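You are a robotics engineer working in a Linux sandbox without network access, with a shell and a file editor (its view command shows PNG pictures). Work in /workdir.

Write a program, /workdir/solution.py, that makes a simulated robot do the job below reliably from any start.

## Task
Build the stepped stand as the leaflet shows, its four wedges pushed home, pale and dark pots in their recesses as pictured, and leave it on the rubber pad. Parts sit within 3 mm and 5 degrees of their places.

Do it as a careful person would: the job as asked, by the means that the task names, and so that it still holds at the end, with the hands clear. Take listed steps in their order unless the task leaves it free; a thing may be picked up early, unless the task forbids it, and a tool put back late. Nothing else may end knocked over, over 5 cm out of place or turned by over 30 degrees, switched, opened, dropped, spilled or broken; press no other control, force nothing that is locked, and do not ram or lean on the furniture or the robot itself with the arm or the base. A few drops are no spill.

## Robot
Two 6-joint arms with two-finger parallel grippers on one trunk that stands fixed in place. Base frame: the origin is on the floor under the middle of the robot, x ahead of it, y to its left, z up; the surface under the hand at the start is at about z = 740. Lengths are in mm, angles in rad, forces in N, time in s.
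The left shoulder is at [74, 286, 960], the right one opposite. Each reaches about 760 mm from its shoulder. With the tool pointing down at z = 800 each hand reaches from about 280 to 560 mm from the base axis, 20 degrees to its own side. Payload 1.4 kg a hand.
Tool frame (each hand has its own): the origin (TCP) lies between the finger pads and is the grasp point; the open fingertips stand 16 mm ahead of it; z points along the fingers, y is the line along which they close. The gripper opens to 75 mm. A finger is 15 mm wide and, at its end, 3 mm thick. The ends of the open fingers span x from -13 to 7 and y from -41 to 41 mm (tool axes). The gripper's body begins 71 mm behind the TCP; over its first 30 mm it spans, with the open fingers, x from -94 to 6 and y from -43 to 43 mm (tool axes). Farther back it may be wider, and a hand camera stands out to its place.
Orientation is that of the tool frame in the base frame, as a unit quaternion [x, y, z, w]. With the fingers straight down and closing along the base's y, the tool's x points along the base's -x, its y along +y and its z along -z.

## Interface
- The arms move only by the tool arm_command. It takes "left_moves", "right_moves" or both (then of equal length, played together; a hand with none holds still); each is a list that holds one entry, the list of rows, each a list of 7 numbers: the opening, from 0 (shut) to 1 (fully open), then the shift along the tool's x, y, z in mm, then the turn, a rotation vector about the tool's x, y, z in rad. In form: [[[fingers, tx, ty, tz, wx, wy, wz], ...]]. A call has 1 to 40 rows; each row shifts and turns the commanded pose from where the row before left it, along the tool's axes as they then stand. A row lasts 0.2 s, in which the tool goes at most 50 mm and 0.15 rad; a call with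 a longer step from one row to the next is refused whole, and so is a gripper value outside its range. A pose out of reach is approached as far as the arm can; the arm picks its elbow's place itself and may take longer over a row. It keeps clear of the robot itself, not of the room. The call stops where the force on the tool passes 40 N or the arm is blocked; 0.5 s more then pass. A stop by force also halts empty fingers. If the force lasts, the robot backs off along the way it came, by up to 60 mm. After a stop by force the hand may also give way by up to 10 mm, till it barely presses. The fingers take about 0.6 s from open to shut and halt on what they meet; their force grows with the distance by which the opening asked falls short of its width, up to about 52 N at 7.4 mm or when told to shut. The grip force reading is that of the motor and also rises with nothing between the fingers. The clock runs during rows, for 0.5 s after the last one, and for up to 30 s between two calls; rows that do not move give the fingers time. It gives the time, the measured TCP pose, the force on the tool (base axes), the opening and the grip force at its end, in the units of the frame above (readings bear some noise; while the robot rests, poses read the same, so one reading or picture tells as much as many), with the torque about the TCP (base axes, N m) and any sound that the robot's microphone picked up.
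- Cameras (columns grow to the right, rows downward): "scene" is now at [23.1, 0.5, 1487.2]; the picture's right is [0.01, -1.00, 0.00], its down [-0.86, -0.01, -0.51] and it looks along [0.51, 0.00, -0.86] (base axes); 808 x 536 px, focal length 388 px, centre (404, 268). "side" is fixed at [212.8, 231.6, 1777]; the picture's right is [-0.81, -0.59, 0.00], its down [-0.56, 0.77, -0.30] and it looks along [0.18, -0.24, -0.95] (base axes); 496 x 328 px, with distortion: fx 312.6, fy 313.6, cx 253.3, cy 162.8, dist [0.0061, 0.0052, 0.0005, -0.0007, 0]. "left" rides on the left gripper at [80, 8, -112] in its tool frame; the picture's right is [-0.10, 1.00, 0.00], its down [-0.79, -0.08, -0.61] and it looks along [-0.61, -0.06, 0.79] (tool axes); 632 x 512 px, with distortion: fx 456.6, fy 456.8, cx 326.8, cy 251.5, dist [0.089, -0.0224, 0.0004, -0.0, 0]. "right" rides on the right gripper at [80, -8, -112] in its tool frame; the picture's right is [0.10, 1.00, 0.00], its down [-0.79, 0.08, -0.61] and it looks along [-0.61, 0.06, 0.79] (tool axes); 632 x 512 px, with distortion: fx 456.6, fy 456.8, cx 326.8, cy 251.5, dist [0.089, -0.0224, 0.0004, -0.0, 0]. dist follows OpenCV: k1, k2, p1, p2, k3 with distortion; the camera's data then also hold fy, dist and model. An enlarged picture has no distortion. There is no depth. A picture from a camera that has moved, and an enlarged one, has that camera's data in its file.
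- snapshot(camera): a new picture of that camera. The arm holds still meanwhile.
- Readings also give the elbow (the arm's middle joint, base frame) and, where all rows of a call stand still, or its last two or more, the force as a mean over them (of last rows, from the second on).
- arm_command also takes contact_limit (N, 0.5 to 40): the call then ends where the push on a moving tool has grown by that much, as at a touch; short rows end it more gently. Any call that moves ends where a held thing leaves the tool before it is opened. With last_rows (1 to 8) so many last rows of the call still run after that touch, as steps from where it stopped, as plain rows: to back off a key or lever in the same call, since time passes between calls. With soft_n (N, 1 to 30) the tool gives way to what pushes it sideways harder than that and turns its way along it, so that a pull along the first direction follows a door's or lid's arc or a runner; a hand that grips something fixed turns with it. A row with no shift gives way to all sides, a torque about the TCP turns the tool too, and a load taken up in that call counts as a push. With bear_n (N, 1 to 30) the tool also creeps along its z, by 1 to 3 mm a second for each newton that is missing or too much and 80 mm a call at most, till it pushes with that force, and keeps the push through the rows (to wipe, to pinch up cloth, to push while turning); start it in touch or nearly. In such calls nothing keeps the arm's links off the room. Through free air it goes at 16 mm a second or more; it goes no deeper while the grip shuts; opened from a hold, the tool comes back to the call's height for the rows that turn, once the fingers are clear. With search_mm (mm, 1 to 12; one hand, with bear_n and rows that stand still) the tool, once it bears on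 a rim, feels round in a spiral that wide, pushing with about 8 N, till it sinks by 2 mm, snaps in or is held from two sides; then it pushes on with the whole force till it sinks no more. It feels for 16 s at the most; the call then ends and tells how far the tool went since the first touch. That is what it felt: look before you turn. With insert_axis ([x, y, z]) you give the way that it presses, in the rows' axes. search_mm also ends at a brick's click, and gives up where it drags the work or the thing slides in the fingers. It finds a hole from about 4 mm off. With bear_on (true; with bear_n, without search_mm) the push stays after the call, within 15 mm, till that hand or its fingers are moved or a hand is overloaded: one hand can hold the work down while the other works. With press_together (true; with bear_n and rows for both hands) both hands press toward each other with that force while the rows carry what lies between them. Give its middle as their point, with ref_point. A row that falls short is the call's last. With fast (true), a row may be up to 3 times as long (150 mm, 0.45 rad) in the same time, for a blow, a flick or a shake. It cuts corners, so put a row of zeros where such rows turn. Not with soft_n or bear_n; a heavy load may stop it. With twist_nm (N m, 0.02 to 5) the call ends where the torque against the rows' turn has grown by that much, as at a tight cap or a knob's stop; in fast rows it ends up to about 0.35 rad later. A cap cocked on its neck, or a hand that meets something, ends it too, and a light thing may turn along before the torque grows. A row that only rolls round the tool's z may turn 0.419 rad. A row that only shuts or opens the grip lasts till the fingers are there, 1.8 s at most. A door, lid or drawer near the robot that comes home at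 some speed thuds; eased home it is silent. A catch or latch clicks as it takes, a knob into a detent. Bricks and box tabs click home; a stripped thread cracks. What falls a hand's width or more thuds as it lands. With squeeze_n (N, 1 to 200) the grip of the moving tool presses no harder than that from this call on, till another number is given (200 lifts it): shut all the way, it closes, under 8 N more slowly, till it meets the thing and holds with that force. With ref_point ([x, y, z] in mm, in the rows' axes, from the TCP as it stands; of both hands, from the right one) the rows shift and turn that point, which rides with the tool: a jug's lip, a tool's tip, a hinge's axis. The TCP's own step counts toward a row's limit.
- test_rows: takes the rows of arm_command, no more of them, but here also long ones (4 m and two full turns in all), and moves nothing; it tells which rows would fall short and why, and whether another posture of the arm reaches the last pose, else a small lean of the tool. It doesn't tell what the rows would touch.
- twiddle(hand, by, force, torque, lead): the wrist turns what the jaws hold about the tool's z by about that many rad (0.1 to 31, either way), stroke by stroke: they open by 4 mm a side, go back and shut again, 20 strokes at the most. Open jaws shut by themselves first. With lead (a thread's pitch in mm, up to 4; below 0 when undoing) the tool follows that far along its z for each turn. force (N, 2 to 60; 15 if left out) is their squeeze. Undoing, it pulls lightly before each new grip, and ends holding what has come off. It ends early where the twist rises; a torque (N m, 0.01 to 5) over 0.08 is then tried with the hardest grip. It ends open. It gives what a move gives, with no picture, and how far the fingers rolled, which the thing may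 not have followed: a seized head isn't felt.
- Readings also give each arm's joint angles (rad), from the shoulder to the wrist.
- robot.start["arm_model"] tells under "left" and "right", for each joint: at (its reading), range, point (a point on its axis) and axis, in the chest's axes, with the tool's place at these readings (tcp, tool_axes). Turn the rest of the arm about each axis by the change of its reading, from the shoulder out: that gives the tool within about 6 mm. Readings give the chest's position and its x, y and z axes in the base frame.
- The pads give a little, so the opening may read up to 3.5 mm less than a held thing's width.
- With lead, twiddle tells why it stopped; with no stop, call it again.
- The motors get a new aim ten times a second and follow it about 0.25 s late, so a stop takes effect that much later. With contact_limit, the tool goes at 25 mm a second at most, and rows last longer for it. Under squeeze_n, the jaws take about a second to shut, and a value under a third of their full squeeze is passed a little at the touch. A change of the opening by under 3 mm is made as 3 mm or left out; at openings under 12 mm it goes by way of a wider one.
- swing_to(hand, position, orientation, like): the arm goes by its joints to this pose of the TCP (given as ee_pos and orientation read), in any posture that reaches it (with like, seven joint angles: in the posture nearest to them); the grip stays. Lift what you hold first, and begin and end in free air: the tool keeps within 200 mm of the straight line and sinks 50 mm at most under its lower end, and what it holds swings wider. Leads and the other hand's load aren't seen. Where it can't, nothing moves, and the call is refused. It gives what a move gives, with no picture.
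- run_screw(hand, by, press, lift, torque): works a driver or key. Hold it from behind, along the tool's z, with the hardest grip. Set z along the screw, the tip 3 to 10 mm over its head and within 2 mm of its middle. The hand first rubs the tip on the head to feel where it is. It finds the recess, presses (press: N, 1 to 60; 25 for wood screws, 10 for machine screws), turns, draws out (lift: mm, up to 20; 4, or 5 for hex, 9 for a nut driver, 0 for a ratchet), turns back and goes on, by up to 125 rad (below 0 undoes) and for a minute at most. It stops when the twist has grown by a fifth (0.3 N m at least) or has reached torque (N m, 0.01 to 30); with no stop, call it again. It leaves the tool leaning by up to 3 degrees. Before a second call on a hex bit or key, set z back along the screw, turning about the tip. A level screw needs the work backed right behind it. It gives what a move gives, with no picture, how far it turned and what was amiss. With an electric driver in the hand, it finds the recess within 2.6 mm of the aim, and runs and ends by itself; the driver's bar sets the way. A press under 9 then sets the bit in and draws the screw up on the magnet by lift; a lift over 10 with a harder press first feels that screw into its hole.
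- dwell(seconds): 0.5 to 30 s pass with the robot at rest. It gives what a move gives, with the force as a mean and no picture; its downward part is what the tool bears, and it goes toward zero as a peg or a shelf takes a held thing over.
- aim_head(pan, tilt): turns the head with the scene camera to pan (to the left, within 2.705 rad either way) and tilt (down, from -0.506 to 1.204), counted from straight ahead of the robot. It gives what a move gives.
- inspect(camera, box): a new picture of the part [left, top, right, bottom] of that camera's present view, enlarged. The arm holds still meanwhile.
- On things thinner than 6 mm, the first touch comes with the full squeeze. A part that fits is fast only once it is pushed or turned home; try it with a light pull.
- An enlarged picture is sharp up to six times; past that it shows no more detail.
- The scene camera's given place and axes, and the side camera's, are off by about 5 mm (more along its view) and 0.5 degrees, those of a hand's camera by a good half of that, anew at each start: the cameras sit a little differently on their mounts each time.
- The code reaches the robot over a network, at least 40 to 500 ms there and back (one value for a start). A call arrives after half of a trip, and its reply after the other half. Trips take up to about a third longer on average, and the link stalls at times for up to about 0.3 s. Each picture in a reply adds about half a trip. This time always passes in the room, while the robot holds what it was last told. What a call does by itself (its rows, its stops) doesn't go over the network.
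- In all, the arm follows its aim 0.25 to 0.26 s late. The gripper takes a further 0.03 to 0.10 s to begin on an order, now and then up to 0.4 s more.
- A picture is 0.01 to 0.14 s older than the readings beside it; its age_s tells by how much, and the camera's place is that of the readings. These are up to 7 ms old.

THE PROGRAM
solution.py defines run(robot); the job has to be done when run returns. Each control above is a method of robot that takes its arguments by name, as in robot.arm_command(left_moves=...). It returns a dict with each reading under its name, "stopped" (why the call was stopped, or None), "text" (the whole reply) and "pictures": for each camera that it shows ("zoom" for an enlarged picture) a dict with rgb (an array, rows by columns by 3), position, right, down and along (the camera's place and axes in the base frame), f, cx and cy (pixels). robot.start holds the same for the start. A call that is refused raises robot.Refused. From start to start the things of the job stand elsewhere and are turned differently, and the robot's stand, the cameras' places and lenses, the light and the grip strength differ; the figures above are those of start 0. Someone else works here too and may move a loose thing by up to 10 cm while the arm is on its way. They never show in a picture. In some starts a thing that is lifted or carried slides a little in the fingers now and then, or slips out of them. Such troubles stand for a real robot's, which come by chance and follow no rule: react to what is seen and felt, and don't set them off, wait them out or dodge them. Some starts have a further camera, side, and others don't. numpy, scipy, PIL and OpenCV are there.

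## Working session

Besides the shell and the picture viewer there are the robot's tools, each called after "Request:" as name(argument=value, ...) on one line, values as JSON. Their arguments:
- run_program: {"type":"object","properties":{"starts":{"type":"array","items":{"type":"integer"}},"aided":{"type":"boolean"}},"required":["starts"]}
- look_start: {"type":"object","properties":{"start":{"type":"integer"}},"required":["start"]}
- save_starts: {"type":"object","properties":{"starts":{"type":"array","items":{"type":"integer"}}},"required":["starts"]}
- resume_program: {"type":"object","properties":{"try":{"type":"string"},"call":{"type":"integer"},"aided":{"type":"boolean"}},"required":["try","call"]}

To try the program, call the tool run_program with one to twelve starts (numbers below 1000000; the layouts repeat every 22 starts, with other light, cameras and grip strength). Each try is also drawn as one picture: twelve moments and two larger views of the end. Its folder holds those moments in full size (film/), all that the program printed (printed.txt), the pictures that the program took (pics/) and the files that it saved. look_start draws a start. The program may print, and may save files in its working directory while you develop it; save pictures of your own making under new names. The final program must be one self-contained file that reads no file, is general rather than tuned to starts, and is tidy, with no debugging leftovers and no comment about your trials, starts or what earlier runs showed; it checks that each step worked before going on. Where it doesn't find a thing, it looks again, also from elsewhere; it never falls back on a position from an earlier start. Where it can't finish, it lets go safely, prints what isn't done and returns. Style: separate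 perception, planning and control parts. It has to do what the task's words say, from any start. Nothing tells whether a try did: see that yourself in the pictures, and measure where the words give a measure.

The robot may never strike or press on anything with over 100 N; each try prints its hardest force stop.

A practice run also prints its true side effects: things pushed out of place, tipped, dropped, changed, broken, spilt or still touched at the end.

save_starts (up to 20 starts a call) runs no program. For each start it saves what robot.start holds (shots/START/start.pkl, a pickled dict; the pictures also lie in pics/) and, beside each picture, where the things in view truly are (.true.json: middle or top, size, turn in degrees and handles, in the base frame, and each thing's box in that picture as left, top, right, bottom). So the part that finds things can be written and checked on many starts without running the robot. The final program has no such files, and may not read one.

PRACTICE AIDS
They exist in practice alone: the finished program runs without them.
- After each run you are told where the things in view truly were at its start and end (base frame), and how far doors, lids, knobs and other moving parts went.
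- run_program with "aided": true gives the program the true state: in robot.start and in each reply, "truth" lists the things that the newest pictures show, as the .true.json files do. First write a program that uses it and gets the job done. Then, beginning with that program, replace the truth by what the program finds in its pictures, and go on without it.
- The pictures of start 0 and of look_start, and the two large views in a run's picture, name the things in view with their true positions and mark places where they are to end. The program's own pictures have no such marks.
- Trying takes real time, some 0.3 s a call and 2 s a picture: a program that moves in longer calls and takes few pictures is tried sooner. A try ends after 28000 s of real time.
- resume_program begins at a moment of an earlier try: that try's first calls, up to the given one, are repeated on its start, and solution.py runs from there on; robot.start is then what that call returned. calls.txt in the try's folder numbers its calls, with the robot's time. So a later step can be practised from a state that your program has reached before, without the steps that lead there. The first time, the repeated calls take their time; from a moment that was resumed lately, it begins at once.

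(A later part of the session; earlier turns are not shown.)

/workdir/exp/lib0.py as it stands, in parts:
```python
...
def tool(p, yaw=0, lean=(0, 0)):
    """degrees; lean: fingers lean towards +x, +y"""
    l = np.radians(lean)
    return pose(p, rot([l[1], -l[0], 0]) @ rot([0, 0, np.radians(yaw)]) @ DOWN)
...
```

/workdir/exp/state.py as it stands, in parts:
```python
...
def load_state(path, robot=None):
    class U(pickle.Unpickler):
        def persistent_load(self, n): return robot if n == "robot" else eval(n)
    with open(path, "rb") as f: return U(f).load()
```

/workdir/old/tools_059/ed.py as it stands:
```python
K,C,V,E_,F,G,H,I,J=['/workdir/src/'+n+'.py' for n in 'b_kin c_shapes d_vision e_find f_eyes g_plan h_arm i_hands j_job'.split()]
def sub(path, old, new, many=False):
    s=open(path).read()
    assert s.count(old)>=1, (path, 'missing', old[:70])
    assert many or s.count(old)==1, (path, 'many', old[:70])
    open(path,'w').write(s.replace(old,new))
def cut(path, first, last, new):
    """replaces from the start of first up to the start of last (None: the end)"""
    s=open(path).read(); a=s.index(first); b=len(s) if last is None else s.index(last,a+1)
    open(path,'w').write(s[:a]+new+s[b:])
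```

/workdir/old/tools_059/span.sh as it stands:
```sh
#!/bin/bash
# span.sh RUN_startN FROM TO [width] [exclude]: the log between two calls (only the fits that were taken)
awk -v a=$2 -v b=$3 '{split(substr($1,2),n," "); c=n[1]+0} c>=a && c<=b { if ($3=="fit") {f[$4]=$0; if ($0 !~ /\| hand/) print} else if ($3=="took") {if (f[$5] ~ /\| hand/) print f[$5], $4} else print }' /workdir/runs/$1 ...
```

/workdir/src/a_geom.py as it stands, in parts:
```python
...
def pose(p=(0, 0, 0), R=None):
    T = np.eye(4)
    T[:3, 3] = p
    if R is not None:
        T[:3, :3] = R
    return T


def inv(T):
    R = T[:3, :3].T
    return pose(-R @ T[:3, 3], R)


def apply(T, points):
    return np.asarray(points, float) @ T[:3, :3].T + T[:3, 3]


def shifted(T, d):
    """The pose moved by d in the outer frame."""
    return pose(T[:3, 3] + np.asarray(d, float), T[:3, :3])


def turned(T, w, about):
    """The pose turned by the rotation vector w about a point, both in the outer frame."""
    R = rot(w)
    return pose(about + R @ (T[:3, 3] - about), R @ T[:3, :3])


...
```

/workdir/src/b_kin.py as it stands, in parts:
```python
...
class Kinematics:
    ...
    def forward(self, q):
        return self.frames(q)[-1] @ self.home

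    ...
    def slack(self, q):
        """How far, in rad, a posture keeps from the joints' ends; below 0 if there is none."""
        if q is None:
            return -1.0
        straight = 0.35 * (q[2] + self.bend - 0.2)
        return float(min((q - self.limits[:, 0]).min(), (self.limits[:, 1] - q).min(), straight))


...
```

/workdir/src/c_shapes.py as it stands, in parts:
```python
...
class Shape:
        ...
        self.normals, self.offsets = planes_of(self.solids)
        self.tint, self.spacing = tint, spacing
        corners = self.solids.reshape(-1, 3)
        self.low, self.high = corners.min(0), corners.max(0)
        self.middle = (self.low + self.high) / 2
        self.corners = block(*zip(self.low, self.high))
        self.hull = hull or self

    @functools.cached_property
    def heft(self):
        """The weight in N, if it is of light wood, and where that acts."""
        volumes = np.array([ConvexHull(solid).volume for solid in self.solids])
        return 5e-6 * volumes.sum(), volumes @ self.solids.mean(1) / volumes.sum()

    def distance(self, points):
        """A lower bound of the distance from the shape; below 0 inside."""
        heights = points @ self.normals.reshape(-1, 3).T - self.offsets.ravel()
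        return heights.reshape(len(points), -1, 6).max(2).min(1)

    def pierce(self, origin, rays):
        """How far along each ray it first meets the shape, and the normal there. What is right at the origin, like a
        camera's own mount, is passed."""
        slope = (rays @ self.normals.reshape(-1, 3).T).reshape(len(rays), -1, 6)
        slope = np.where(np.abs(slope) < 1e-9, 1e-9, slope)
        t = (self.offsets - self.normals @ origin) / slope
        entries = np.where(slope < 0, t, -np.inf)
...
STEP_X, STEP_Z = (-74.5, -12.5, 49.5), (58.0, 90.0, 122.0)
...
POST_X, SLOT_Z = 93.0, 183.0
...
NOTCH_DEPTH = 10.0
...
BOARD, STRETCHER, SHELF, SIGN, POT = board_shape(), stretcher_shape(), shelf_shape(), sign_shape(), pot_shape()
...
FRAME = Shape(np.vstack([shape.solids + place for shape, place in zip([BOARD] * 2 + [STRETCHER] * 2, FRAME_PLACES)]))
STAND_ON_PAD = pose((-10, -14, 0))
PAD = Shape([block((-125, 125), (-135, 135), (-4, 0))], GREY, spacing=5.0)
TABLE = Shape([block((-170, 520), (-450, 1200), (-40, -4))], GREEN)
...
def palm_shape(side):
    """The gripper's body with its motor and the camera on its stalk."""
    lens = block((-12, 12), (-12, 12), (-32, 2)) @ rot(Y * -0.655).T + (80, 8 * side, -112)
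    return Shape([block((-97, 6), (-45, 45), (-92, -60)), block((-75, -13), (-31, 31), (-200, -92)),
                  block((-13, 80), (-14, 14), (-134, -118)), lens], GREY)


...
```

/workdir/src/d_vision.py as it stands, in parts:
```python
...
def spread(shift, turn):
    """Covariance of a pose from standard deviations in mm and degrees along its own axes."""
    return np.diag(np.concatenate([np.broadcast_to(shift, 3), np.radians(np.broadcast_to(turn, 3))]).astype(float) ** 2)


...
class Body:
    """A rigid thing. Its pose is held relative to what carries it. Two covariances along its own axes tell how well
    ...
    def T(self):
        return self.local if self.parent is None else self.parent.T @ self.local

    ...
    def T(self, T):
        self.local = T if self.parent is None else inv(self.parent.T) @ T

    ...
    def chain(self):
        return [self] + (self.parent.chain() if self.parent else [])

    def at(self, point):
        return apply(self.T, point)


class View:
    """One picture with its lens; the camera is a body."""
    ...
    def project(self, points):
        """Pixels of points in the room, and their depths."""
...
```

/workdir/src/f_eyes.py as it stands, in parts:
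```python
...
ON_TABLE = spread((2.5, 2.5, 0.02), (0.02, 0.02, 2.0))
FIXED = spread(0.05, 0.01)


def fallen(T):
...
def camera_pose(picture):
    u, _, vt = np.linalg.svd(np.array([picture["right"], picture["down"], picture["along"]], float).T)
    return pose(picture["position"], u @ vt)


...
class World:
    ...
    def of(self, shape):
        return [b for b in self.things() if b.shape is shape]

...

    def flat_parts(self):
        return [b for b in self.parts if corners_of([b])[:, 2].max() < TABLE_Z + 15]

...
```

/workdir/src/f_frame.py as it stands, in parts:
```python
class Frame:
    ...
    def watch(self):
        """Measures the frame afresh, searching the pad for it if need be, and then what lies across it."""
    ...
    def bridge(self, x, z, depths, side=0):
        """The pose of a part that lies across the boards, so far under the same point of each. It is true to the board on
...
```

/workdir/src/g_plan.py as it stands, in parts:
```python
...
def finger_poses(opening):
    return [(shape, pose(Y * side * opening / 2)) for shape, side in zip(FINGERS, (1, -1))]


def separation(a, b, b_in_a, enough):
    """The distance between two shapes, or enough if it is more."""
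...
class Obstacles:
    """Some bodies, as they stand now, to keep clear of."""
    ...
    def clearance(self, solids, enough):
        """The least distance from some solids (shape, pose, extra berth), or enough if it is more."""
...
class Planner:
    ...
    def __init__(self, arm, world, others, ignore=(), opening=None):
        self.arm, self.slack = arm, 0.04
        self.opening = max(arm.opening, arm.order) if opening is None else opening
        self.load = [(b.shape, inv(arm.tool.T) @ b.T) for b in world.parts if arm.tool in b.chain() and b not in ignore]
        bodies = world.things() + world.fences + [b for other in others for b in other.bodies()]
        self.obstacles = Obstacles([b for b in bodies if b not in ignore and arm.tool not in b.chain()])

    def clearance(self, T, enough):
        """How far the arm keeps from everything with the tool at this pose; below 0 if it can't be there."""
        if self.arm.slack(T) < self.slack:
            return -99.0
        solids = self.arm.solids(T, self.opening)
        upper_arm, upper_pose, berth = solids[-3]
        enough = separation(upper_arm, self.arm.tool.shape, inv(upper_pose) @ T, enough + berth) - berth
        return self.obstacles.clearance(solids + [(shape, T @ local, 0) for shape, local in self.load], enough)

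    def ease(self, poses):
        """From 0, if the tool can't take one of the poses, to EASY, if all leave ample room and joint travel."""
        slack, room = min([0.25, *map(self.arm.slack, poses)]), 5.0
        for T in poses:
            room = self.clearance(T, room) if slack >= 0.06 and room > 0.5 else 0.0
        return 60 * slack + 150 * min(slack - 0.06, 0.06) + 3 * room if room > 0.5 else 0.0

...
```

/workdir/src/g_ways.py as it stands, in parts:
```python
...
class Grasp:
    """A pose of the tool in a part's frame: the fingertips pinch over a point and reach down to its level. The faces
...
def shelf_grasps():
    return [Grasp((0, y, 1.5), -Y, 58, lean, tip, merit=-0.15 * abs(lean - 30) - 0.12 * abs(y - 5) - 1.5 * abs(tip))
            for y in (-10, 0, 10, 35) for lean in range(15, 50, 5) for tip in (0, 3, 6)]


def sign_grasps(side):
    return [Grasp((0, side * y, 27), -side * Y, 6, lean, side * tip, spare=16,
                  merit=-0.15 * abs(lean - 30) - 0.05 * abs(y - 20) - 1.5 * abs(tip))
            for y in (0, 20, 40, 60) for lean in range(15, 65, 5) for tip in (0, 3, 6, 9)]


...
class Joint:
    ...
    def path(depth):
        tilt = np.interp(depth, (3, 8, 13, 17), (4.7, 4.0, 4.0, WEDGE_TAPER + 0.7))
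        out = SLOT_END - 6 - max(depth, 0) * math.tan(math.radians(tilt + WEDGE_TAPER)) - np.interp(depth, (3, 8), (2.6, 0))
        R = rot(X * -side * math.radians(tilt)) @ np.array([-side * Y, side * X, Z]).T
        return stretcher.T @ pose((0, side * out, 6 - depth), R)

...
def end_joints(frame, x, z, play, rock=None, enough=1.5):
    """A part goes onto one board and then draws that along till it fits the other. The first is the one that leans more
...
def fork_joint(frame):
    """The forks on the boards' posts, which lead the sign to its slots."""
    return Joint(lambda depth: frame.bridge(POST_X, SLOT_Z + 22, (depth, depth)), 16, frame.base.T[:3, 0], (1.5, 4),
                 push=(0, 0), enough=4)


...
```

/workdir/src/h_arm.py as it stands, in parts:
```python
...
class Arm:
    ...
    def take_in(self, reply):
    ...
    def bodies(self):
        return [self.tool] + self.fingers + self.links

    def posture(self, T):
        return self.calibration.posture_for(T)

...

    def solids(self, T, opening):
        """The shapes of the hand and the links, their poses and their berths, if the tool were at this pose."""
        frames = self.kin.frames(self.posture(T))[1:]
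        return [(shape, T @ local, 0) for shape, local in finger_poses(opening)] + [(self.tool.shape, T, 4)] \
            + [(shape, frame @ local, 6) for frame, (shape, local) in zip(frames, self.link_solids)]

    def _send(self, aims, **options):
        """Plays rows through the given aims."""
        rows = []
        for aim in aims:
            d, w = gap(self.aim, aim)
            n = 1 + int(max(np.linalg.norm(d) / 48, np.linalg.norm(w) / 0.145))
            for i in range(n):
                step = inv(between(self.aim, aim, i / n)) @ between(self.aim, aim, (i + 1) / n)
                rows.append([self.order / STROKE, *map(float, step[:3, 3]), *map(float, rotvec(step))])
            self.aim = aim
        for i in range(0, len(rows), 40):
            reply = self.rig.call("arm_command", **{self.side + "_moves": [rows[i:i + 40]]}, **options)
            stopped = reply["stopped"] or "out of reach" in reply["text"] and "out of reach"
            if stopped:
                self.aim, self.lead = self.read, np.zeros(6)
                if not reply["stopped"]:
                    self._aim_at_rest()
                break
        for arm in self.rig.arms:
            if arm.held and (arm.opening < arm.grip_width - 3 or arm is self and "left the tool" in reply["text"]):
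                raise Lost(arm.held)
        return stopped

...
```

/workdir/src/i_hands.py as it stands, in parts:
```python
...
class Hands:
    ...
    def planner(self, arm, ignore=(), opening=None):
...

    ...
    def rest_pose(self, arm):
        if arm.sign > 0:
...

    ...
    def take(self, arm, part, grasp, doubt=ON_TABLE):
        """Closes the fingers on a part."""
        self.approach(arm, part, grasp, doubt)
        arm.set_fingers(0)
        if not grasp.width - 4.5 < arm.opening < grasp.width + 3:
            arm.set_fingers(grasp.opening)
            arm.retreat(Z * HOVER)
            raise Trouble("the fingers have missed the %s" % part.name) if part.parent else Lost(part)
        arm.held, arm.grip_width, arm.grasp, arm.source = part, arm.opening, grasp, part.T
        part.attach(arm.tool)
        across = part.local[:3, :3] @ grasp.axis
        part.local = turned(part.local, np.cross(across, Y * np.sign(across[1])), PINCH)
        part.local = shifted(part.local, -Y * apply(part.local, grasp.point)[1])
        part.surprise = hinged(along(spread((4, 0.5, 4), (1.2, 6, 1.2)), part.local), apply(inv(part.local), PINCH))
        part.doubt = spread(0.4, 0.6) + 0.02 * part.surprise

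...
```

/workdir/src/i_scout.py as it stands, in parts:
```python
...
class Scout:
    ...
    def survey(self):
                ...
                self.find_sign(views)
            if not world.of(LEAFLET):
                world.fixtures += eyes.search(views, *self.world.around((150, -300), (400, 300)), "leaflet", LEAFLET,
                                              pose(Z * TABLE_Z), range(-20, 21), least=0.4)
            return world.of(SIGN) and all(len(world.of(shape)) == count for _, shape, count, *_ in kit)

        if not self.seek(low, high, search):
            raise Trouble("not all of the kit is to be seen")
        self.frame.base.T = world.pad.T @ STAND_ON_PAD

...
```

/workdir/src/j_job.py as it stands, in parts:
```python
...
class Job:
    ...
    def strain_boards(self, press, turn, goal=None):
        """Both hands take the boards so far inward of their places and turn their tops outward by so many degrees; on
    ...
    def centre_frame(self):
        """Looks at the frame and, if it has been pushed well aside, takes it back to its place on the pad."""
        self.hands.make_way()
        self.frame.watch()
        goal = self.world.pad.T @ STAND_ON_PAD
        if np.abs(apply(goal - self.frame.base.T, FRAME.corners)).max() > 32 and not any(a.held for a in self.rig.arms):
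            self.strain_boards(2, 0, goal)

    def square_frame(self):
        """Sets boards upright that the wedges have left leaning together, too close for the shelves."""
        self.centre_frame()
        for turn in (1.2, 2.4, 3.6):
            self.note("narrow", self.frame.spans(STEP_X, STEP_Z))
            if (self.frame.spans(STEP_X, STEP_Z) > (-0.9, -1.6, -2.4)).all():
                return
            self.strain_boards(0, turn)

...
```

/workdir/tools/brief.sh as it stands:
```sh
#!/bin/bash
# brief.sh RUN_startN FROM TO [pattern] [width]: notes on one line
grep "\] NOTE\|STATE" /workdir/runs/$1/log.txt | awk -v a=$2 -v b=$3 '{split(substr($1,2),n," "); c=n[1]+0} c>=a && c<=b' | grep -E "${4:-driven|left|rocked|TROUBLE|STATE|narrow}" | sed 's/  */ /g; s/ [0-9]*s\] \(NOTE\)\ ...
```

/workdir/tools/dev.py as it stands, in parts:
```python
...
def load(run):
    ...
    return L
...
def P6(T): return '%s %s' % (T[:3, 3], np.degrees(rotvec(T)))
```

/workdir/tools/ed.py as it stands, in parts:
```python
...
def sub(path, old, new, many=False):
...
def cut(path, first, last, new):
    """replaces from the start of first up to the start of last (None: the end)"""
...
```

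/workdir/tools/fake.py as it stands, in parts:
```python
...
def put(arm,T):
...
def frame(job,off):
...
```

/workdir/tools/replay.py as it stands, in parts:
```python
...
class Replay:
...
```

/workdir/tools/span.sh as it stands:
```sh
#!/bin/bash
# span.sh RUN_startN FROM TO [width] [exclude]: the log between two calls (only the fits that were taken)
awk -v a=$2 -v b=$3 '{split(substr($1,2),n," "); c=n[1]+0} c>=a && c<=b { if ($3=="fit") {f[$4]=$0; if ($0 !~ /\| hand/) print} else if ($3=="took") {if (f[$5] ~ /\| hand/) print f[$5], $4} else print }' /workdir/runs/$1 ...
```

```bash
cd /workdir/tools && cat > t.py <<'E'
from dry import *
job=load_state('/workdir/runs/065_start109/state_57.pkl',None); w=job.world; h=job.hands
for a in job.rig.arms: a.calibration.state[:]=0; put(a,h.rest_pose(a))
L,R=job.rig.arms
job.frame.boards=sorted(w.of(BOARD),key=lambda b:-b.T[1,3]); job.frame.stretchers=w.of(STRETCHER)
job.frame.base.T=w.pad.T@pose((-18,-14,0)); job.frame.watch()
sh=sorted(w.of(SHELF),key=lambda b:b.T[0,3])
for i in (0,1): sh[i].T=job.frame.base.T@pose((STEP_X[i],0,STEP_Z[i]))
part=sh[2]; x,z=STEP_X[2],STEP_Z[2]+10
first,second=end_joints(job.frame,x,z,(0.9,3)); later=[job.frame.bridge(x-6,z,(-14,-10)),first.path(-5),second.path(10)]
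for y in (10,35,50,68):
    out=[]
    for lean in (25,30,35,40,45):
        g=Grasp((0,y,1.5),-Y,58,lean); now,then=h.planner(L,(),g.opening),h.planner(L,[part],g.opening)
        out.append('%d: %.0f %.0f (%.2f)'%(lean,now.ease([shifted(part.T@g.T,Z*u) for u in (3,45)]),then.ease([T@g.closed for T in later]),min(L.slack(T@g.closed) for T in later)))
    print('shelf y',y,' | '.join(out))
part.T=second.path(10)
part=w.of(SIGN)[0]; forks=fork_joint(job.frame); first,second=end_joints(job.frame,POST_X,SLOT_Z,(1,3)); later=[forks.path(-12),first.path(-5),second.path(NOTCH_DEPTH)]
for arm in (L,R):
  s=arm.sign
  for y in (0,30,60):
    for lean in (45,50,55,60):
        out=[]
        for turn in (0,6,10,14,18):
            g=Grasp((0,s*y,27),-s*Y,6,lean,s*9,spare=16,turn=s*turn); now,then=h.planner(arm,(),g.opening),h.planner(arm,[part],g.opening)
            P=[shifted(part.T@g.T,Z*u) for u in (3,45)]
            out.append('%d: %.0f(%.2f) %.0f(%.2f)'%(turn,now.ease(P),min(map(arm.slack,P)),then.ease([T@g.closed for T in later]),min(arm.slack(T@g.closed) for T in later)))
        if y!=30 or s<0: print('sign',arm.side[0],y,lean,' | '.join(out))
E
python3 t.py
```

```text
shelf y 10 25: 37 0 (-1.00) | 30: 37 0 (-1.00) | 35: 37 0 (-1.00) | 40: 0 0 (0.08) | 45: 0 0 (0.15)
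shelf y 35 25: 38 0 (-1.00) | 30: 37 0 (-1.00) | 35: 37 0 (0.06) | 40: 0 0 (0.13) | 45: 0 0 (0.19)
shelf y 50 25: 37 0 (-1.00) | 30: 37 0 (0.00) | 35: 36 0 (0.10) | 40: 0 0 (0.16) | 45: 0 0 (0.21)
shelf y 68 25: 37 0 (-1.00) | 30: 36 0 (0.07) | 35: 36 0 (0.13) | 40: 0 0 (0.18) | 45: 0 0 (0.22)
sign l 0 45 0: 0(-1.00) 0(-1.00) | 6: 0(-1.00) 0(-1.00) | 10: 0(-1.00) 0(-1.00) | 14: 0(-1.00) 0(-1.00) | 18: 0(-1.00) 0(-1.00)
sign l 0 50 0: 0(-1.00) 0(-1.00) | 6: 0(-1.00) 0(-1.00) | 10: 0(-1.00) 0(-1.00) | 14: 0(-1.00) 0(-1.00) | 18: 0(-1.00) 0(-1.00)
sign l 0 55 0: 0(-1.00) 0(-1.00) | 6: 0(-1.00) 0(-1.00) | 10: 0(-1.00) 0(-1.00) | 14: 0(0.00) 0(-1.00) | 18: 0(0.07) 0(-1.00)
sign l 0 60 0: 0(-1.00) 0(-1.00) | 6: 0(-1.00) 0(-1.00) | 10: 0(0.02) 0(-1.00) | 14: 20(0.09) 0(-1.00) | 18: 22(0.13) 0(-1.00)
sign l 60 45 0: 0(-1.00) 0(-1.00) | 6: 0(-1.00) 0(-1.00) | 10: 0(-1.00) 0(-1.00) | 14: 0(-0.05) 0(-1.00) | 18: 0(0.04) 0(-1.00)
sign l 60 50 0: 0(-1.00) 0(-1.00) | 6: 0(-1.00) 0(-1.00) | 10: 0(0.01) 0(-1.00) | 14: 16(0.08) 0(-1.00) | 18: 24(0.12) 0(-1.00)
sign l 60 55 0: 0(-1.00) 0(-1.00) | 6: 0(-0.01) 0(-1.00) | 10: 21(0.08) 0(-1.00) | 14: 25(0.14) 0(-1.00) | 18: 24(0.17) 0(-1.00)
sign l 60 60 0: 0(-1.00) 0(0.06) | 6: 19(0.07) 0(0.05) | 10: 29(0.13) 0(0.04) | 14: 28(0.18) 0(0.04) | 18: 26(0.21) 0(0.04)
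sign r 0 45 0: 0(-1.00) 0(-1.00) | 6: 0(-1.00) 0(-1.00) | 10: 0(0.04) 0(-1.00) | 14: 0(0.09) 0(-1.00) | 18: 0(0.13) 0(-1.00)
sign r 0 50 0: 0(-1.00) 0(-1.00) | 6: 0(0.02) 0(-1.00) | 10: 0(0.10) 0(-1.00) | 14: 0(0.15) 0(-1.00) | 18: 0(0.18) 0(-1.00)
sign r 0 55 0: 0(-1.00) 0(0.01) | 6: 0(0.07) 0(0.00) | 10: 0(0.14) 0(-0.00) | 14: 0(0.18) 0(-0.00) | 18: 0(0.22) 0(-0.00)
sign r 0 60 0: 0(-1.00) 24(0.09) | 6: 0(0.11) 23(0.08) | 10: 0(0.17) 23(0.08) | 14: 0(0.22) 23(0.08) | 18: 0(0.25) 23(0.08)
sign r 30 45 0: 0(-1.00) 0(-1.00) | 6: 0(-0.01) 0(-1.00) | 10: 0(0.08) 0(-1.00) | 14: 0(0.12) 0(-1.00) | 18: 0(0.16) 0(-1.00)
sign r 30 50 0: 0(-1.00) 0(-1.00) | 6: 0(0.05) 0(-1.00) | 10: 0(0.12) 0(-1.00) | 14: 0(0.17) 0(-1.00) | 18: 0(0.20) 0(-1.00)
sign r 30 55 0: 0(-1.00) 0(0.00) | 6: 25(0.09) 0(-0.00) | 10: 29(0.15) 0(-0.01) | 14: 0(0.20) 0(-0.01) | 18: 0(0.23) 0(-0.00)
sign r 30 60 0: 0(-1.00) 21(0.07) | 6: 31(0.12) 20(0.07) | 10: 31(0.18) 20(0.07) | 14: 29(0.23) 20(0.07) | 18: 29(0.26) 20(0.07)
sign r 60 45 0: 0(-1.00) 0(-1.00) | 6: 0(0.02) 0(-1.00) | 10: 24(0.10) 0(-1.00) | 14: 29(0.14) 0(-1.00) | 18: 28(0.18) 0(-1.00)
sign r 60 50 0: 0(-1.00) 0(-1.00) | 6: 20(0.06) 0(-1.00) | 10: 29(0.13) 0(-1.00) | 14: 29(0.18) 0(-1.00) | 18: 29(0.21) 0(-1.00)
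sign r 60 55 0: 0(-1.00) 0(-0.11) | 6: 25(0.09) 0(-0.13) | 10: 31(0.16) 0(-1.00) | 14: 30(0.21) 0(-0.12) | 18: 29(0.24) 0(-0.10)
sign r 60 60 0: 0(-1.00) 0(0.01) | 6: 29(0.11) 0(0.01) | 10: 32(0.18) 0(0.01) | 14: 31(0.23) 0(0.02) | 18: 28(0.27) 0(0.03)
```

```bash
cd /workdir && python3 - <<'E'
exec(open('/workdir/tools/ed.py').read())
sub(W,'''for y in (-10, 0, 10, 35) for lean in range(15, 50, 5) for tip in (0, 3, 6)]''','''for y in (-10, 0, 10, 35, 52, 69) for lean in range(15, 50, 5) for tip in (0, 3, 6)]''')
cut(W,'def sign_grasps(side):','@functools.cache\ndef pot_grasps','''@functools.cache
def sign_grasps(side):
    """For more reach the hand is tipped as far as the holder lets the sign follow, and beyond that turned."""
    return [Grasp((0, side * y, 27), -side * Y, 6, lean, side * tip, spare=16 + turn / 2, turn=side * turn,
                  merit=-0.15 * abs(lean - 30) - 0.05 * abs(y - 20) - 1.5 * tip - 2 * turn)
            for y in (0, 20, 30, 40, 60) for lean in range(15, 65, 5)
            for tip, turn in ((0, 0), (3, 0), (6, 0), (9, 0), (8, 5), (8, 8), (8, 11), (8, 14))]


''')
sub(C,'STAND_ON_PAD = pose((-10, -14, 0))\n','')
sub(F,'''    def flat_parts(self):''','''    def site(self):
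        """The stand's place: on a far pad at its near edge, for the arms' reach."""
        return self.pad.T @ pose((np.clip(FARTHEST_SITE - self.pad.T[0, 3], -18, -10), -14, 0))

    def flat_parts(self):''')
sub(F,'FIXED = spread(0.05, 0.01)\n','FIXED = spread(0.05, 0.01)\nFARTHEST_SITE = 440.0\n')
sub(S,'self.frame.base.T = world.pad.T @ STAND_ON_PAD','self.frame.base.T = world.site()')
cut(J,'        goal = self.world.pad.T @ STAND_ON_PAD','    def square_frame','''        goal, base = self.world.site(), self.frame.base.T
        astray = np.abs(apply(goal - base, FRAME.corners)).max() > 32 or base[0, 3] > max(goal[0, 3], FARTHEST_SITE) + 4
        if astray and not any(arm.held for arm in self.rig.arms):
            self.strain_boards(2, 0, goal)

''')
sub(J,'if it has been pushed well aside, takes it back to its place on the pad','if it has been pushed well aside or too far to reach, takes it back to its place')
sub(I,'arm.held, arm.grip_width, arm.grasp, arm.source = part, arm.opening, grasp, part.T','arm.held, arm.grip_width, arm.grasp, arm.source = part, min(arm.opening, grasp.width), grasp, part.T')
E
grep -n "grip_width\|STAND_ON_PAD" src/*.py exp/*.py | cut -c1-170; sed -n '/^def board_shape/,/^def stretcher_shape/p' src/c_shapes.py; cat src/f_frame.py | sed -n 1,87p
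grep -h "> take" -A8 runs/065_start1*/log.txt | grep -E " o [0-9]" | awk '{print $NF}' | sort -n | uniq -c | awk '{printf "%s:%s ",$2,$1}' | cut -c1-300
```

```text
src/h_arm.py:50:        self.held = self.grasp = self.grip_width = self.source = self.effort = self.load = None
src/h_arm.py:108:            if arm.held and (arm.opening < arm.grip_width - 3 or arm is self and "left the tool" in reply["text"]):
src/i_hands.py:115:        arm.held, arm.grip_width, arm.grasp, arm.source = part, min(arm.opening, grasp.width), grasp, part.T
def board_shape():
    def slab(x, z):
        return block(x, (-6, 6), z)

    a, b = MORTISE_X
    low, high = MORTISE_Z - 7, MORTISE_Z + 7.3
    solids = [slab((-105.5, 105.5), (0, low)), slab((-105.5, 105.5), (high, STEP_Z[0]))]
    solids += [slab(x, (low, high)) for x in ((-105.5, a - 10.8), (a + 10.8, b - 10.8), (b + 10.8, 105.5))]
    solids += [slab((STEP_X[i] - 31, 105.5), STEP_Z[i - 1:i + 1]) for i in (1, 2)]
    for x, z in zip(STEP_X, STEP_Z):
        solids += loft(*(((x - half, x + half), (-6, 6), z + up) for half, up in ((10, 0), (10, 8), (8, 10))))
    solids += [slab((80.5, 105.5), (STEP_Z[2], SLOT_Z))]
    prong = loft(*(((half, 12.5), (-6, 6), z) for half, z in ((3.8, SLOT_Z), (3.8, 202), (5.2, 205))))
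    solids += [s + (POST_X, 0, 0) for s in mirrored(prong, 0)]
    return Shape(solids)


def stretcher_shape():


class Frame:
    """The stand's boards and stretchers as the cameras measure them. Once they are joined, they ride on one base."""

    def __init__(self, world, eyes):
        self.world, self.eyes = world, eyes
        self.base = Body("stand", None, np.eye(4))
        self.boards, self.stretchers = [], []

    def parts(self):
        return self.boards + self.stretchers

    def closed(self):
        return any(board.parent is self.base for board in self.boards)

    def measure_tenons(self, arm, loose=0.15):
        """Finds the stretchers that hang in the first board; loose is how far they may have been raised, in degrees."""
        (first, second), stretchers = self.boards, self.stretchers
        first.doubt, first.surprise = hinged(spread((0.3, 0.3, 0.1), (0.3, 0.05, 0.2)), -6 * Y), spread(1.5, 1)
        for part in stretchers:
            part.doubt = hinged(spread((0.2, 0.4, 0.05), (loose, 0.05, 0.2)), -Y * BOARD_Y)
            part.surprise = hinged(spread((0.6, 2, 0.1), (2 * loose, 0.1, 1.2)), -Y * BOARD_Y)
        free = [first, *stretchers] + [second] * (arm.held is second)
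        if not self.eyes.look(arm, free, stretchers, corners_of(stretchers + [second])):
            raise Trouble("the stretchers can't be made out")

    def tenon_ends(self):
        return np.array([part.at((0, TENON_END, -6)) for part in self.stretchers])

    def slacken(self, amount=0.3):
        """Allows for the stand having been nudged, and for the play of its joints."""
        plays = [spread((1, 1, 0.01), (0.01, 0.01, 0.5))] + [spread((0.3, 1, 0.1), (0.5, 0.02, 0.5))] * 2 \
            + [spread((0.4, 1, 0.1), (0.02, 1, 0.3))] * 2
        for body, play in zip([self.base, *self.parts()], plays):
            body.doubt, body.surprise = amount ** 2 * play, 9 * play
        return [self.base, *self.parts()]

    def fit(self, view, start):
        """Fits the frame to a view, beginning from its parts' due places at a pose; tells how clearly the boards show."""
        eyes, self.base.T = self.eyes, start
        for part, place in zip(self.parts(), FRAME_PLACES):
            part.parent, part.local = self.base, pose(place)
        rough = eyes.fit([view], self.parts(), self.slacken(2.0))
        for board in self.boards:
            if not eyes.confirms(rough, board, 0.65):
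                board.doubt = hinged(spread((1, 3, 0.1), (2.2, 0.02, 2)), Z * MORTISE_Z)
                alone = eyes.fit([view], [board], [board])
                if not eyes.confirms(alone, board, rough.support(board)[1]):
                    alone.undo()
        fit = eyes.fit([view], self.parts(), self.slacken(0.5))
        fit.keep()
        self.note("watch", P6(self.base.T), *["%s %.2f" % (P6(part.local), fit.support(part)[1]) for part in self.boards])
        return [fit.support(board)[1] for board in self.boards]

    def watch(self):
        """Measures the frame afresh, searching the pad for it if need be, and then what lies across it."""
        eyes, before = self.eyes, self.base.T
        view = eyes.scene_view(corners_of(self.parts()))
        if min(self.fit(view, before)) < 0.55:
            low, high = self.world.around(-220, 220)
            view = eyes.scene_view(block(*zip(low, high), (PAD_Z, PAD_Z + 60)))
            likely = Overhead([view], low, high).candidates(FRAME, pose(Z * PAD_Z), np.radians(range(-40, 41, 2)), 6, 12)
            self.fit(view, max([before] + [T for _, T in likely], key=lambda T: sum(self.fit(view, T))))
            view = eyes.scene_view(corners_of(self.parts()))
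            if max(self.fit(view, self.base.T)) < 0.45:
                self.fit(view, before)
                raise Trouble("the frame can't be made out")
        across = [part for part in self.world.placed if part.shape in (SHELF, SIGN)]
        for part, x, z in zip(across, (*STEP_X, POST_X), (*STEP_Z, SLOT_Z - NOTCH_DEPTH)):
            part.T, part.doubt = self.bridge(x, z, (0, 0)), spread((0.6, 0.6, 0.1), (0.05, 0.2, 0.3))
        if across:
            eyes.fit([view], across, across).keep()

    def spans(self, xs, zs):
        """How much farther apart than is due the boards are at some of their points."""
        first, second = self.boards
        return apply(inv(first.T) @ second.T, [(x, 0, z) for x, z in np.broadcast(xs, zs)])[:, 1] - 2 * BOARD_Y

    def bridge(self, x, z, depths, side=0):
        """The pose of a part that lies across the boards, so far under the same point of each. It is true to the board on
        one side, or midway."""
        ends = np.array([board.at((x, 0, z)) - Z * depth for board, depth in zip(self.boards, depths)])
        across = unit(ends[1] - ends[0])
        ahead = unit(np.cross(across, Z))
        spare = (ends[1] - ends[0]) / 2 - BOARD_Y * across
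        return pose(ends.mean(0) + side * spare, np.array([ahead, across, np.cross(ahead, across)]).T)
rad):5 18.50:18 18.60:48 18.70:44 18.80:14 18.90:41 19.00:27 19.10:9 21.40:2 21.80:9 22.00:2 22.10:5 22.20:6 22.30:8 29.40:18 29.50:6 29.60:31 29.70:29 29.80:23 29.90:15 30.00:19 30.10:5 45.70:3 45.80:9 45.90:24 46.00:23 46.10:4 57.70:2 63.50:8 63.60:36 63.70:72 63.80:24 63.90:2 64.00:3 64.20:5 64.3
```

```bash
cd /workdir && grep -n "TROUBLE\|STATE pot\|STATE sign" runs/065_start113/log.txt | cut -c1-190; sed -n '/^def palm_shape/,/^def /p;/^def link_solids/,/^def /p' src/c_shapes.py src/b_kin.py | head -50
```

```text
1813:[909 1281s] STATE sign step 17
2107:[1082 1484s] NOTE TROUBLE the sign does not go into its place
2413:[1260 1673s] NOTE TROUBLE the sign does not go into its place
2648:[1395 1819s] NOTE TROUBLE the sign does not go into its place
2825:[1486 1922s] STATE pot 0 1 step 19
2905:[1514 1961s] STATE pot 0 -1 step 20
2982:[1541 2002s] STATE pot 1 1 step 21
3012:[1546 2014s] NOTE TROUBLE the pot went astray [ 529.7 -301.8  740. ] [-0.   0.  28.1] [232.0, -75.0, 835.0] yaw -88.0 tilt 0 z [807.0, 862.0]; [204.0, -498.0, 768.0] yaw 30.0 tilt 0 z [
3122:[1585 2066s] STATE pot 1 -1 step 22
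3198:[1615 2115s] STATE pot 2 1 step 23
3267:[1643 2157s] STATE pot 2 -1 step 24
3292:[1650 2172s] NOTE TROUBLE the right arm was stopped: out of reach
3329:[1662 2191s] NOTE TROUBLE the right arm was stopped: out of reach
3366:[1674 2212s] NOTE TROUBLE the right arm was stopped: out of reach
3403:[1686 2232s] NOTE TROUBLE the right arm was stopped: out of reach
3444:[1700 2255s] NOTE TROUBLE the right arm was stopped: out of reach
def palm_shape(side):
    """The gripper's body with its motor and the camera on its stalk."""
    lens = block((-12, 12), (-12, 12), (-32, 2)) @ rot(Y * -0.655).T + (80, 8 * side, -112)
    return Shape([block((-97, 6), (-45, 45), (-92, -60)), block((-75, -13), (-31, 31), (-200, -92)),
                  block((-13, 80), (-14, 14), (-134, -118)), lens], GREY)


def link_solids(kinematics):
def link_solids(kinematics):
    """The upper arm, the forearm and the wrist link, each with its pose in the model's posture."""
    joints = [*kinematics.points[1:4], apply(kinematics.home, kinematics.wrist_in_tool)]
    widths = (((-36, 36), (-36, 36), 42), ((-95, 36), (-40, 36), 39), ((-72, 36), (-72, 32), 36))
    solids = []
    for a, b, (near, far, half) in zip(joints, joints[1:], widths):
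        side, along = kinematics.axes[1], unit(b - a)
        shape = Shape(loft((near, (-half, half), -36), (far, (2 - half, half - 2), np.linalg.norm(b - a) + 33)), GREY)
        solids.append((shape, pose(a, np.array([np.cross(side, along), side, along]).T)))
    return solids


FINGERS, STROKE = (finger_shape(1), finger_shape(-1)), 75.0


# ---------------------------------------------------------------- the arms' kinematics

class Kinematics:
    """Closed-form kinematics of one arm: a yaw joint, three pitch joints and a two-joint wrist."""

    def __init__(self, model, chest):
        keep = [0, 1, 3, 4, 5, 6]
        self.at = np.array(model["at"])[keep]
        self.limits = np.array(model["range"])[keep]
        self.points = np.array(model["point"])[keep] + chest
        self.axes = np.array([unit(model["axis"][i]) for i in keep])
        u, _, vt = np.linalg.svd(np.array(model["tool_axes"]).T)
        self.home = pose(np.array(model["tcp"]) + chest, u @ vt)
        p, a = self.points, self.axes
        wrist = p[4] + a[4] * ((p[5] - p[4]) @ a[4])
        self.wrist_in_tool = apply(inv(self.home), wrist)
        self.base = p[0]
        out = np.cross(a[1], Z)
        self.shoulder = np.array([(p[1] - p[0]) @ out, p[1][2]])
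        self.lengths = [np.linalg.norm(v) for v in (p[2] - p[1], p[3] - p[2], wrist - p[3])]
        self.bend = math.atan2((p[3] - p[2]) @ out, (p[3] - p[2])[2]) - self.at[1] - self.at[2]
        self.signs = np.sign([a[0][2], a[4] @ out, -a[5] @ self.home[:3, 2]])

    def frames(self, q):
        """The motion of each link from the model's posture to posture q."""
        T, result = np.eye(4), []
        for p, a, angle in zip(self.points, self.axes, np.asarray(q) - self.at):
```

```bash
cd /workdir && tools/span.sh 065_start113 1643 1652 230 "fit|> " | tail -12; cd tools; cat > t.py <<'E'
from replay import *
import re
r=Replay('065_start113',1643); job=load_state(r.dir+'/state_1643.pkl',r); a=job.right
for n,k,rep in r.log:
    if 'body' in rep['text'] and n<1665:
        print(n,[l[:260] for l in rep['text'].split('\n') if 'body' in l]); a.take_in(rep); print(a.q,P6(a.read),rep['right_elbow'])
        for b in a.bodies():
            for s in b.shape.solids:
                c=b.at(s); print('   ',b.name,c.min(0).round(),c.max(0).round())
        break
E
python3 t.py; grep -l "robot's body" /workdir/runs/*/log.txt | head
```

```text
[1643] STATE pot 2 -1 step 24
[1643] route [[290.0, -445.0, 1015.0]] 0.0s
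[1644] r 18 at [289.8 -444.7 1015.4] miss [0.2 -0.1 -0.4] F [-1.4 0.2 -0.2] o 57.70
[1645] watch [310.2 -107.3 744.1] [-0.1 0.1 2.7] [-0.2 -86 0 ] [-0.2 0 -0.1] 0.85 [-0.1 85.5 0 ] [0 0 0.3] 0.87
[1646] chose (array([0., 0., 34]), 'lean 40', 'merit -13.5') 0.2s
[1646] route [[262.0, -438.0, 967.0], [226.0, -471.0, 1011.0], [211.0, -478.0, 859.0], [204.0, -484.0, 834.0]] 0.2s
[1647] r 30 at [202.9 -485 834.9] miss [0.9 0.7 -0.4] F [0.3 1.1 -0.1] o 69.80
[1649] r 5 at [202.6 -485.6 833.3] miss [1.5 1.6 -27.8] F [-0.1 0.1 0.8] o 69.80 right hand out of reach, approached as far as the arm can: row 1 (row 1: the arm would meet the robot's body; short by 5.0 mm and 0.0 rad)
[1650] swing_to
[1650] TROUBLE the right arm was stopped: out of reach
[1651] l 2 at [292.1 399 1005.2] miss [2 0.7 -1.2] F [0.6 -0.1 -0.3] o 22.00
[1652] l 3 at [290 398.1 1005.9] miss [2.1 0.8 -0.7] F [0.6 -1.2 -0.1] o 22.00
1649 ["right hand out of reach, approached as far as the arm can: row 1 (row 1: the arm would meet the robot's body; short by 5.0 mm and 0.0 rad)"]
[-0.7 -0.3  2.8  0.1  2.   0.5] [ 200.  -486.4  830.2] [ 93.  115.6 -37.5] [23.1, -269.1, 1214.9]
    hand [ 149. -528.  874.] [ 253. -416.  965.]
    hand [ 154. -488.  911.] [ 233. -364. 1034.]
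    hand [ 167. -422.  871.] [ 207. -338.  943.]
    hand [ 158. -361.  855.] [ 187. -319.  886.]
    finger [ 238. -496.  817.] [ 243. -484.  829.]
    finger [ 237. -496.  819.] [ 244. -478.  841.]
    finger [ 237. -496.  826.] [ 246. -471.  853.]
    finger [ 235. -495.  834.] [ 249. -463.  866.]
    finger [ 233. -492.  843.] [ 258. -448.  893.]
    finger [ 231. -516.  860.] [ 272. -434.  940.]
    finger [ 230. -516.  874.] [ 272. -427.  948.]
    finger [ 166. -507.  817.] [ 170. -495.  829.]
    finger [ 163. -508.  819.] [ 170. -489.  841.]
    finger [ 161. -508.  826.] [ 170. -483.  853.]
    finger [ 156. -506.  834.] [ 170. -475.  866.]
    finger [ 145. -504.  843.] [ 170. -461.  893.]
    finger [ 132. -531.  860.] [ 173. -449.  940.]
    finger [ 131. -531.  874.] [ 173. -442.  948.]
    link [ -36. -373.  916.] [ 136. -211. 1256.]
    link [ -41. -453. 1002.] [ 233. -207. 1310.]
    link [ 109. -492.  942.] [ 281. -333. 1118.]
/workdir/runs/038_start3/log.txt
/workdir/runs/039_start0/log.txt
/workdir/runs/044_start24/log.txt
/workdir/runs/049_start59/log.txt
/workdir/runs/060_start103/log.txt
/workdir/runs/060_start91/log.txt
/workdir/runs/065_start113/log.txt
```

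View /workdir/runs/065_start113/film.png

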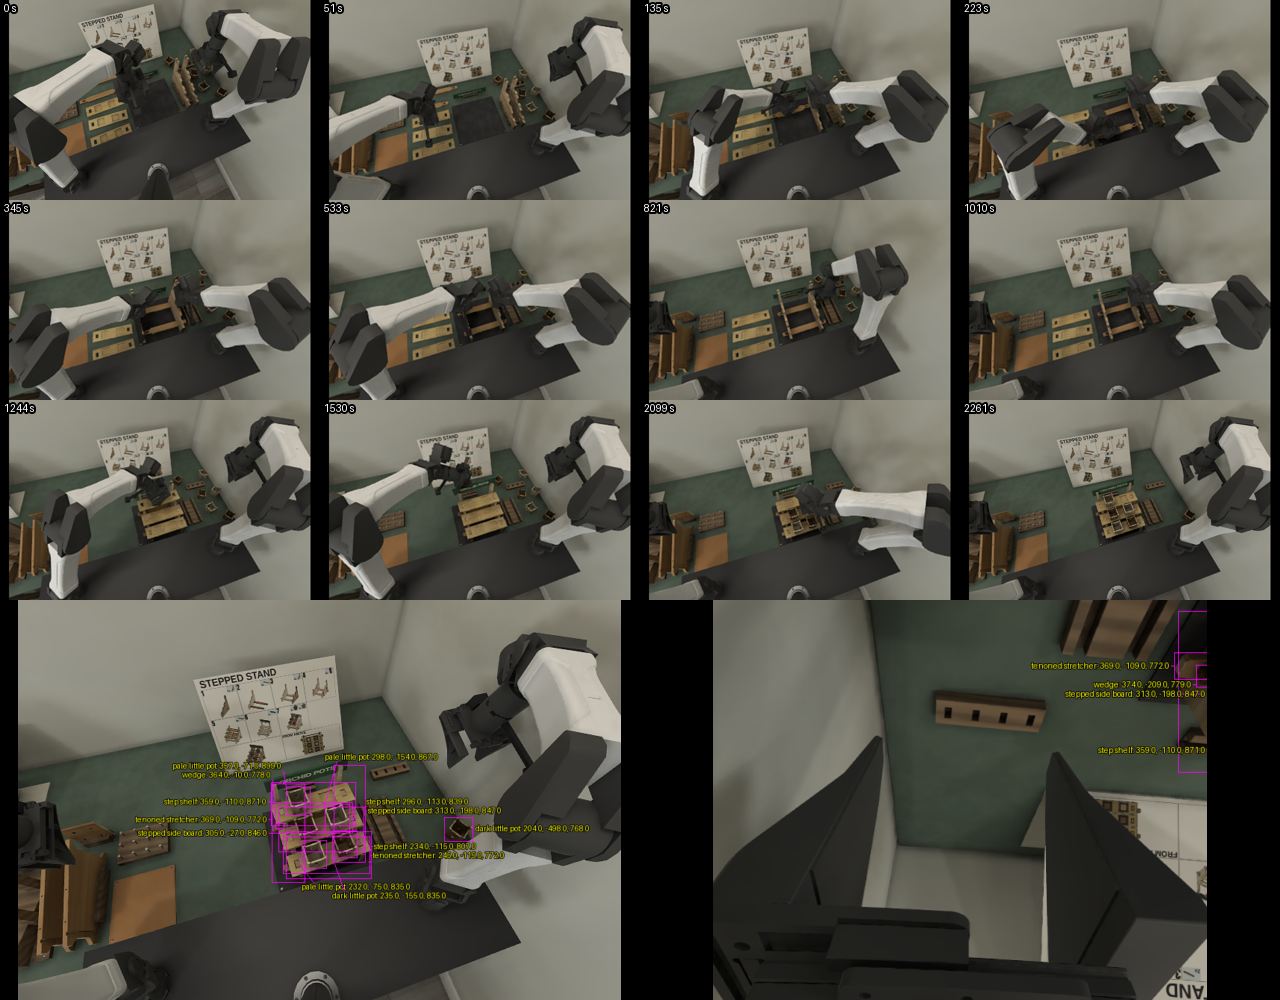

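```bash
cd /workdir/tools; cat > t.py <<'E'
from replay import *
import re
for run in sorted(glob.glob('/workdir/runs/0[3-6]*/log.txt')):
    if "robot's body" not in open(run).read(): continue
    d=os.path.dirname(run)
    if not os.path.exists(d+'/replies.pkl'): 
        print(d,[l[:110] for l in open(run) if "robot's body" in l][:2]); continue
    with open(d+'/replies.pkl','rb') as f:
        k=0
        while f.peek(1):
            n,name,rep=pickle.load(f)
            if "robot's body" in rep['text'] and k<2:
                k+=1; side='left' if 'left hand out' in rep['text'] else 'right'
                T=pose(rep[side+'_ee_pos'],Rotation.from_quat(rep[side+'_orientation']).as_matrix()); s=1 if side=='left' else -1
                sol=[apply(T,x) for x in palm_shape(s).solids]+[apply(T@l,x) for sh,l in finger_poses(rep[side+'_opening']) for x in sh.solids[-1:]]
                print(d[-12:],n,side,np.round(rep[side+'_joint angles'],2),T[:3,3].round())
                for c in sol: print('      ',c.min(0).round(),c.max(0).round())
                k+=1
st=pickle.load(open('/workdir/shots/3/start.pkl','rb'))
for cam in ('scene',):
    p=st['pictures'][cam]; v=View(p,Body('c',None,camera_pose(p))); im=np.ascontiguousarray(p['rgb'][...,::-1]); im=np.clip(255*(im/255.)**0.6,0,255).astype(np.uint8)
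    P=v.project(np.array([(-80,-405,893),(150,-405,893),(150,405,893),(-80,405,893.)]))[0]
    cv2.polylines(im,[np.rint(P).astype(np.int32)],True,(0,255,0),1); cv2.imwrite('/tmp/a.png',im)
E
python3 t.py
```

```text
s/038_start3 433 left [ 0.8  0.5  0.   2.7 -0.8  0.9 -0.5] [246.   4. 779.]
       [200.   2. 805.] [293.  86. 911.]
       [213.  41. 839.] [278. 167. 950.]
       [228.  97. 775.] [259. 161. 862.]
       [238. 139. 756.] [263. 175. 784.]
       [249.   2. 806.] [281.  67. 898.]
       [212.   1. 806.] [244.  66. 899.]
s/039_start0 10 left [ 1.5 -0.4  0.   2.5  1.   1.6  1.5] [ 25. 147. 877.]
       [ 18. 101. 937.] [122. 192. 970.]
       [ 37. 114. 969.] [  99.  178. 1078.]
       [-56. 131. 995.] [  37.  160. 1011.]
       [-85. 141. 980.] [ -45.  165. 1022.]
       [ 19. 157. 936.] [121. 187. 948.]
       [ 19. 106. 936.] [122. 136. 948.]
/044_start24 887 right [1.  0.2 0.  2.2 0.1 2.3 0.9] [321. -26. 859.]
       [245. -76. 891.] [341.  21. 994.]
       [176. -60. 927.] [ 301.    7. 1047.]
       [167. -39. 874.] [241.  -5. 956.]
       [151. -40. 858.] [187. -13. 884.]
       [266.  -8. 894.] [342.  28. 980.]
       [262. -84. 891.] [338. -48. 977.]
/049_start59 398 left [ 0.6 -0.   0.   2.7  0.   1.  -0.8] [232.  89. 819.]
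       [188.  57. 859.] [280. 155. 954.]
       [203.  95. 896.] [ 267.  214. 1019.]
       [219. 159. 853.] [248. 238. 928.]
       [228. 219. 836.] [253. 257. 866.]
       [237.  57. 859.] [268. 140. 936.]
       [200.  57. 860.] [232. 140. 937.]
060_start103 379 left [ 0.6  0.   0.   2.7 -0.1  1.  -0.8] [231.  95. 803.]
       [185.  67. 840.] [280. 166. 938.]
       [200. 106. 876.] [265. 228. 998.]
       [213. 168. 830.] [245. 247. 907.]
       [222. 227. 813.] [248. 265. 842.]
       [234.  68. 840.] [268. 149. 920.]
       [198.  67. 841.] [232. 148. 921.]
/060_start91 1181 right [ 0.  -0.2  0.   2.4  1.   1.6 -0.2] [ 202. -318.  877.]
       [ 189. -360.  927.] [ 312. -248.  970.]
       [ 213. -341.  962.] [ 294. -261. 1076.]
       [ 128. -344.  993.] [ 226. -295. 1017.]
       [ 103. -355.  986.] [ 147. -324. 1028.]
       [ 189. -294.  926.] [ 295. -241.  946.]
       [ 206. -368.  929.] [ 313. -316.  949.]
065_start113 1649 right [-0.7 -0.3  0.   2.8  0.1  2.   0.5] [ 200. -486.  830.]
       [ 149. -531.  870.] [ 259. -416.  966.]
       [ 160. -492.  908.] [ 239. -365. 1035.]
       [ 163. -425.  871.] [ 209. -339.  944.]
       [ 151. -364.  855.] [ 183. -322.  888.]
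       [ 229. -516.  868.] [ 279. -427.  943.]
       [ 131. -535.  876.] [ 180. -446.  950.]
```

```bash
cd /workdir && python3 - <<'E'
exec(open('/workdir/tools/ed.py').read())
cut(G,'''        if self.arm.slack(T) < self.slack:
            return -99.0''','''    def ease(self, poses):''','''        arm, q = self.arm, self.arm.posture(T)
        if q is None or arm.kin.slack(q) < self.slack:
            return -99.0
        solids = arm.solids(T, q, self.opening)
        (upper_arm, upper_pose, _), berth = solids[-3], arm.own_berth
        enough = separation(upper_arm, arm.tool.shape, inv(upper_pose) @ T, enough + berth) - berth
        enough = self.trunk.clearance([(arm.tool.shape, arm.kin.forward(q), berth)], enough)
        return self.obstacles.clearance(solids + [(shape, T @ local, 0) for shape, local in self.load], enough)

''')
sub(G,'''        self.obstacles = Obstacles([b for b in bodies if b not in ignore and arm.tool not in b.chain()])
''','''        self.obstacles = Obstacles([b for b in bodies if b not in ignore and arm.tool not in b.chain()])
        self.trunk = Obstacles([world.trunk])
''')
sub(G,'''"""How far the arm keeps from everything with the tool at this pose; below 0 if it can't be there."""''','''"""How far the arm keeps from everything with the tool at this pose; below 0 if it can't be there. The robot
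        guards its trunk by the readings, so the hand has to be clear of that as it is read, too."""''')
cut(H,'    def solids(self, T, opening):','        return [(shape, T @ local, 0) for shape','''    def solids(self, T, q, opening):
        """The shapes of the hand and the links, their poses and their berths, with the tool at a pose in a posture."""
        frames = self.kin.frames(q)[1:]
''')
sub(H,'''        self.held = self.grasp = self.grip_width''','''        self.own_berth = 6.0
        self.held = self.grasp = self.grip_width''')
sub(H,'''                self.aim, self.lead = self.read, np.zeros(6)
''','''                self.aim, self.lead = self.read, np.zeros(6)
                self.own_berth += 4 * ("robot's body" in reply["text"])
''')
E
grep -n "\.solids(" src/*.py exp/*.py tools/dry.py | cut -c1-140; tools/brief.sh 065_start113 915 1085 "line|driven|TROUBLE|watch|> insert" 150 | head -60
```

```text
src/g_plan.py:73:        solids = arm.solids(T, q, self.opening)
937 line [-1.1 -1.6 ] -3.90|940 line [-1.3 -0.5 ] -0.30|943 line [-0.8 0. ] -1.22|952 dr 17.55 |957 line [-0.1 1.4 ] -2.77|960 line [-0.3 1.3 ] -2.82|963 line [-0. 0.1 ] -1.74|967 dr -1.77 |971 line [-0. -0.5 ] -2.90|975 dr -2.07 |980 line [-0. 1.5 ] -1.98|983 line [0.1 0.2 ] -1.89|987 dr -2.04 |991 line [-0.2 0.6 ] -2.45|994 line [0.1 -0. ] -1.77|998 dr -1.87 |1003 line [-0.4 1. ] -2.50|1006 line [-0.1 1. ] -1.89|1009 line [0. -0.1 ] -1.92|1013 dr -2.27 |1017 line [-0.3 0.6 ] -2.80|1020 line [-0.4 -0.5 ] -2.02|1024 dr -1.92 |1030 line [0.1 0.6 ] -3.16|1033 line [0. -0.5 ] -3.52|1037 dr -1.81 |1041 line [0.1 -1.7 ] -3.27|1044 line [0.2 -1.6 ] -1.86|1047 line [-0. 2.2 ] -1.94|1050 line [-0.1 1.6 ] -1.85|1053 line [0.1 -1.2 ] -1.79|1056 line [0.1 -1. ] -1.80|1060 dr -1.80 |1065 line [-0. -1.5 ]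 -2.37|1068 line [0.1 -1. ] -1.85|1071 line [-0. 1.3 ] -1.80|1074 line [-0.2 0.4 ] -1.90|1078 dr -1.77 |1082 TROUBLE the sign does not go into its place|
```

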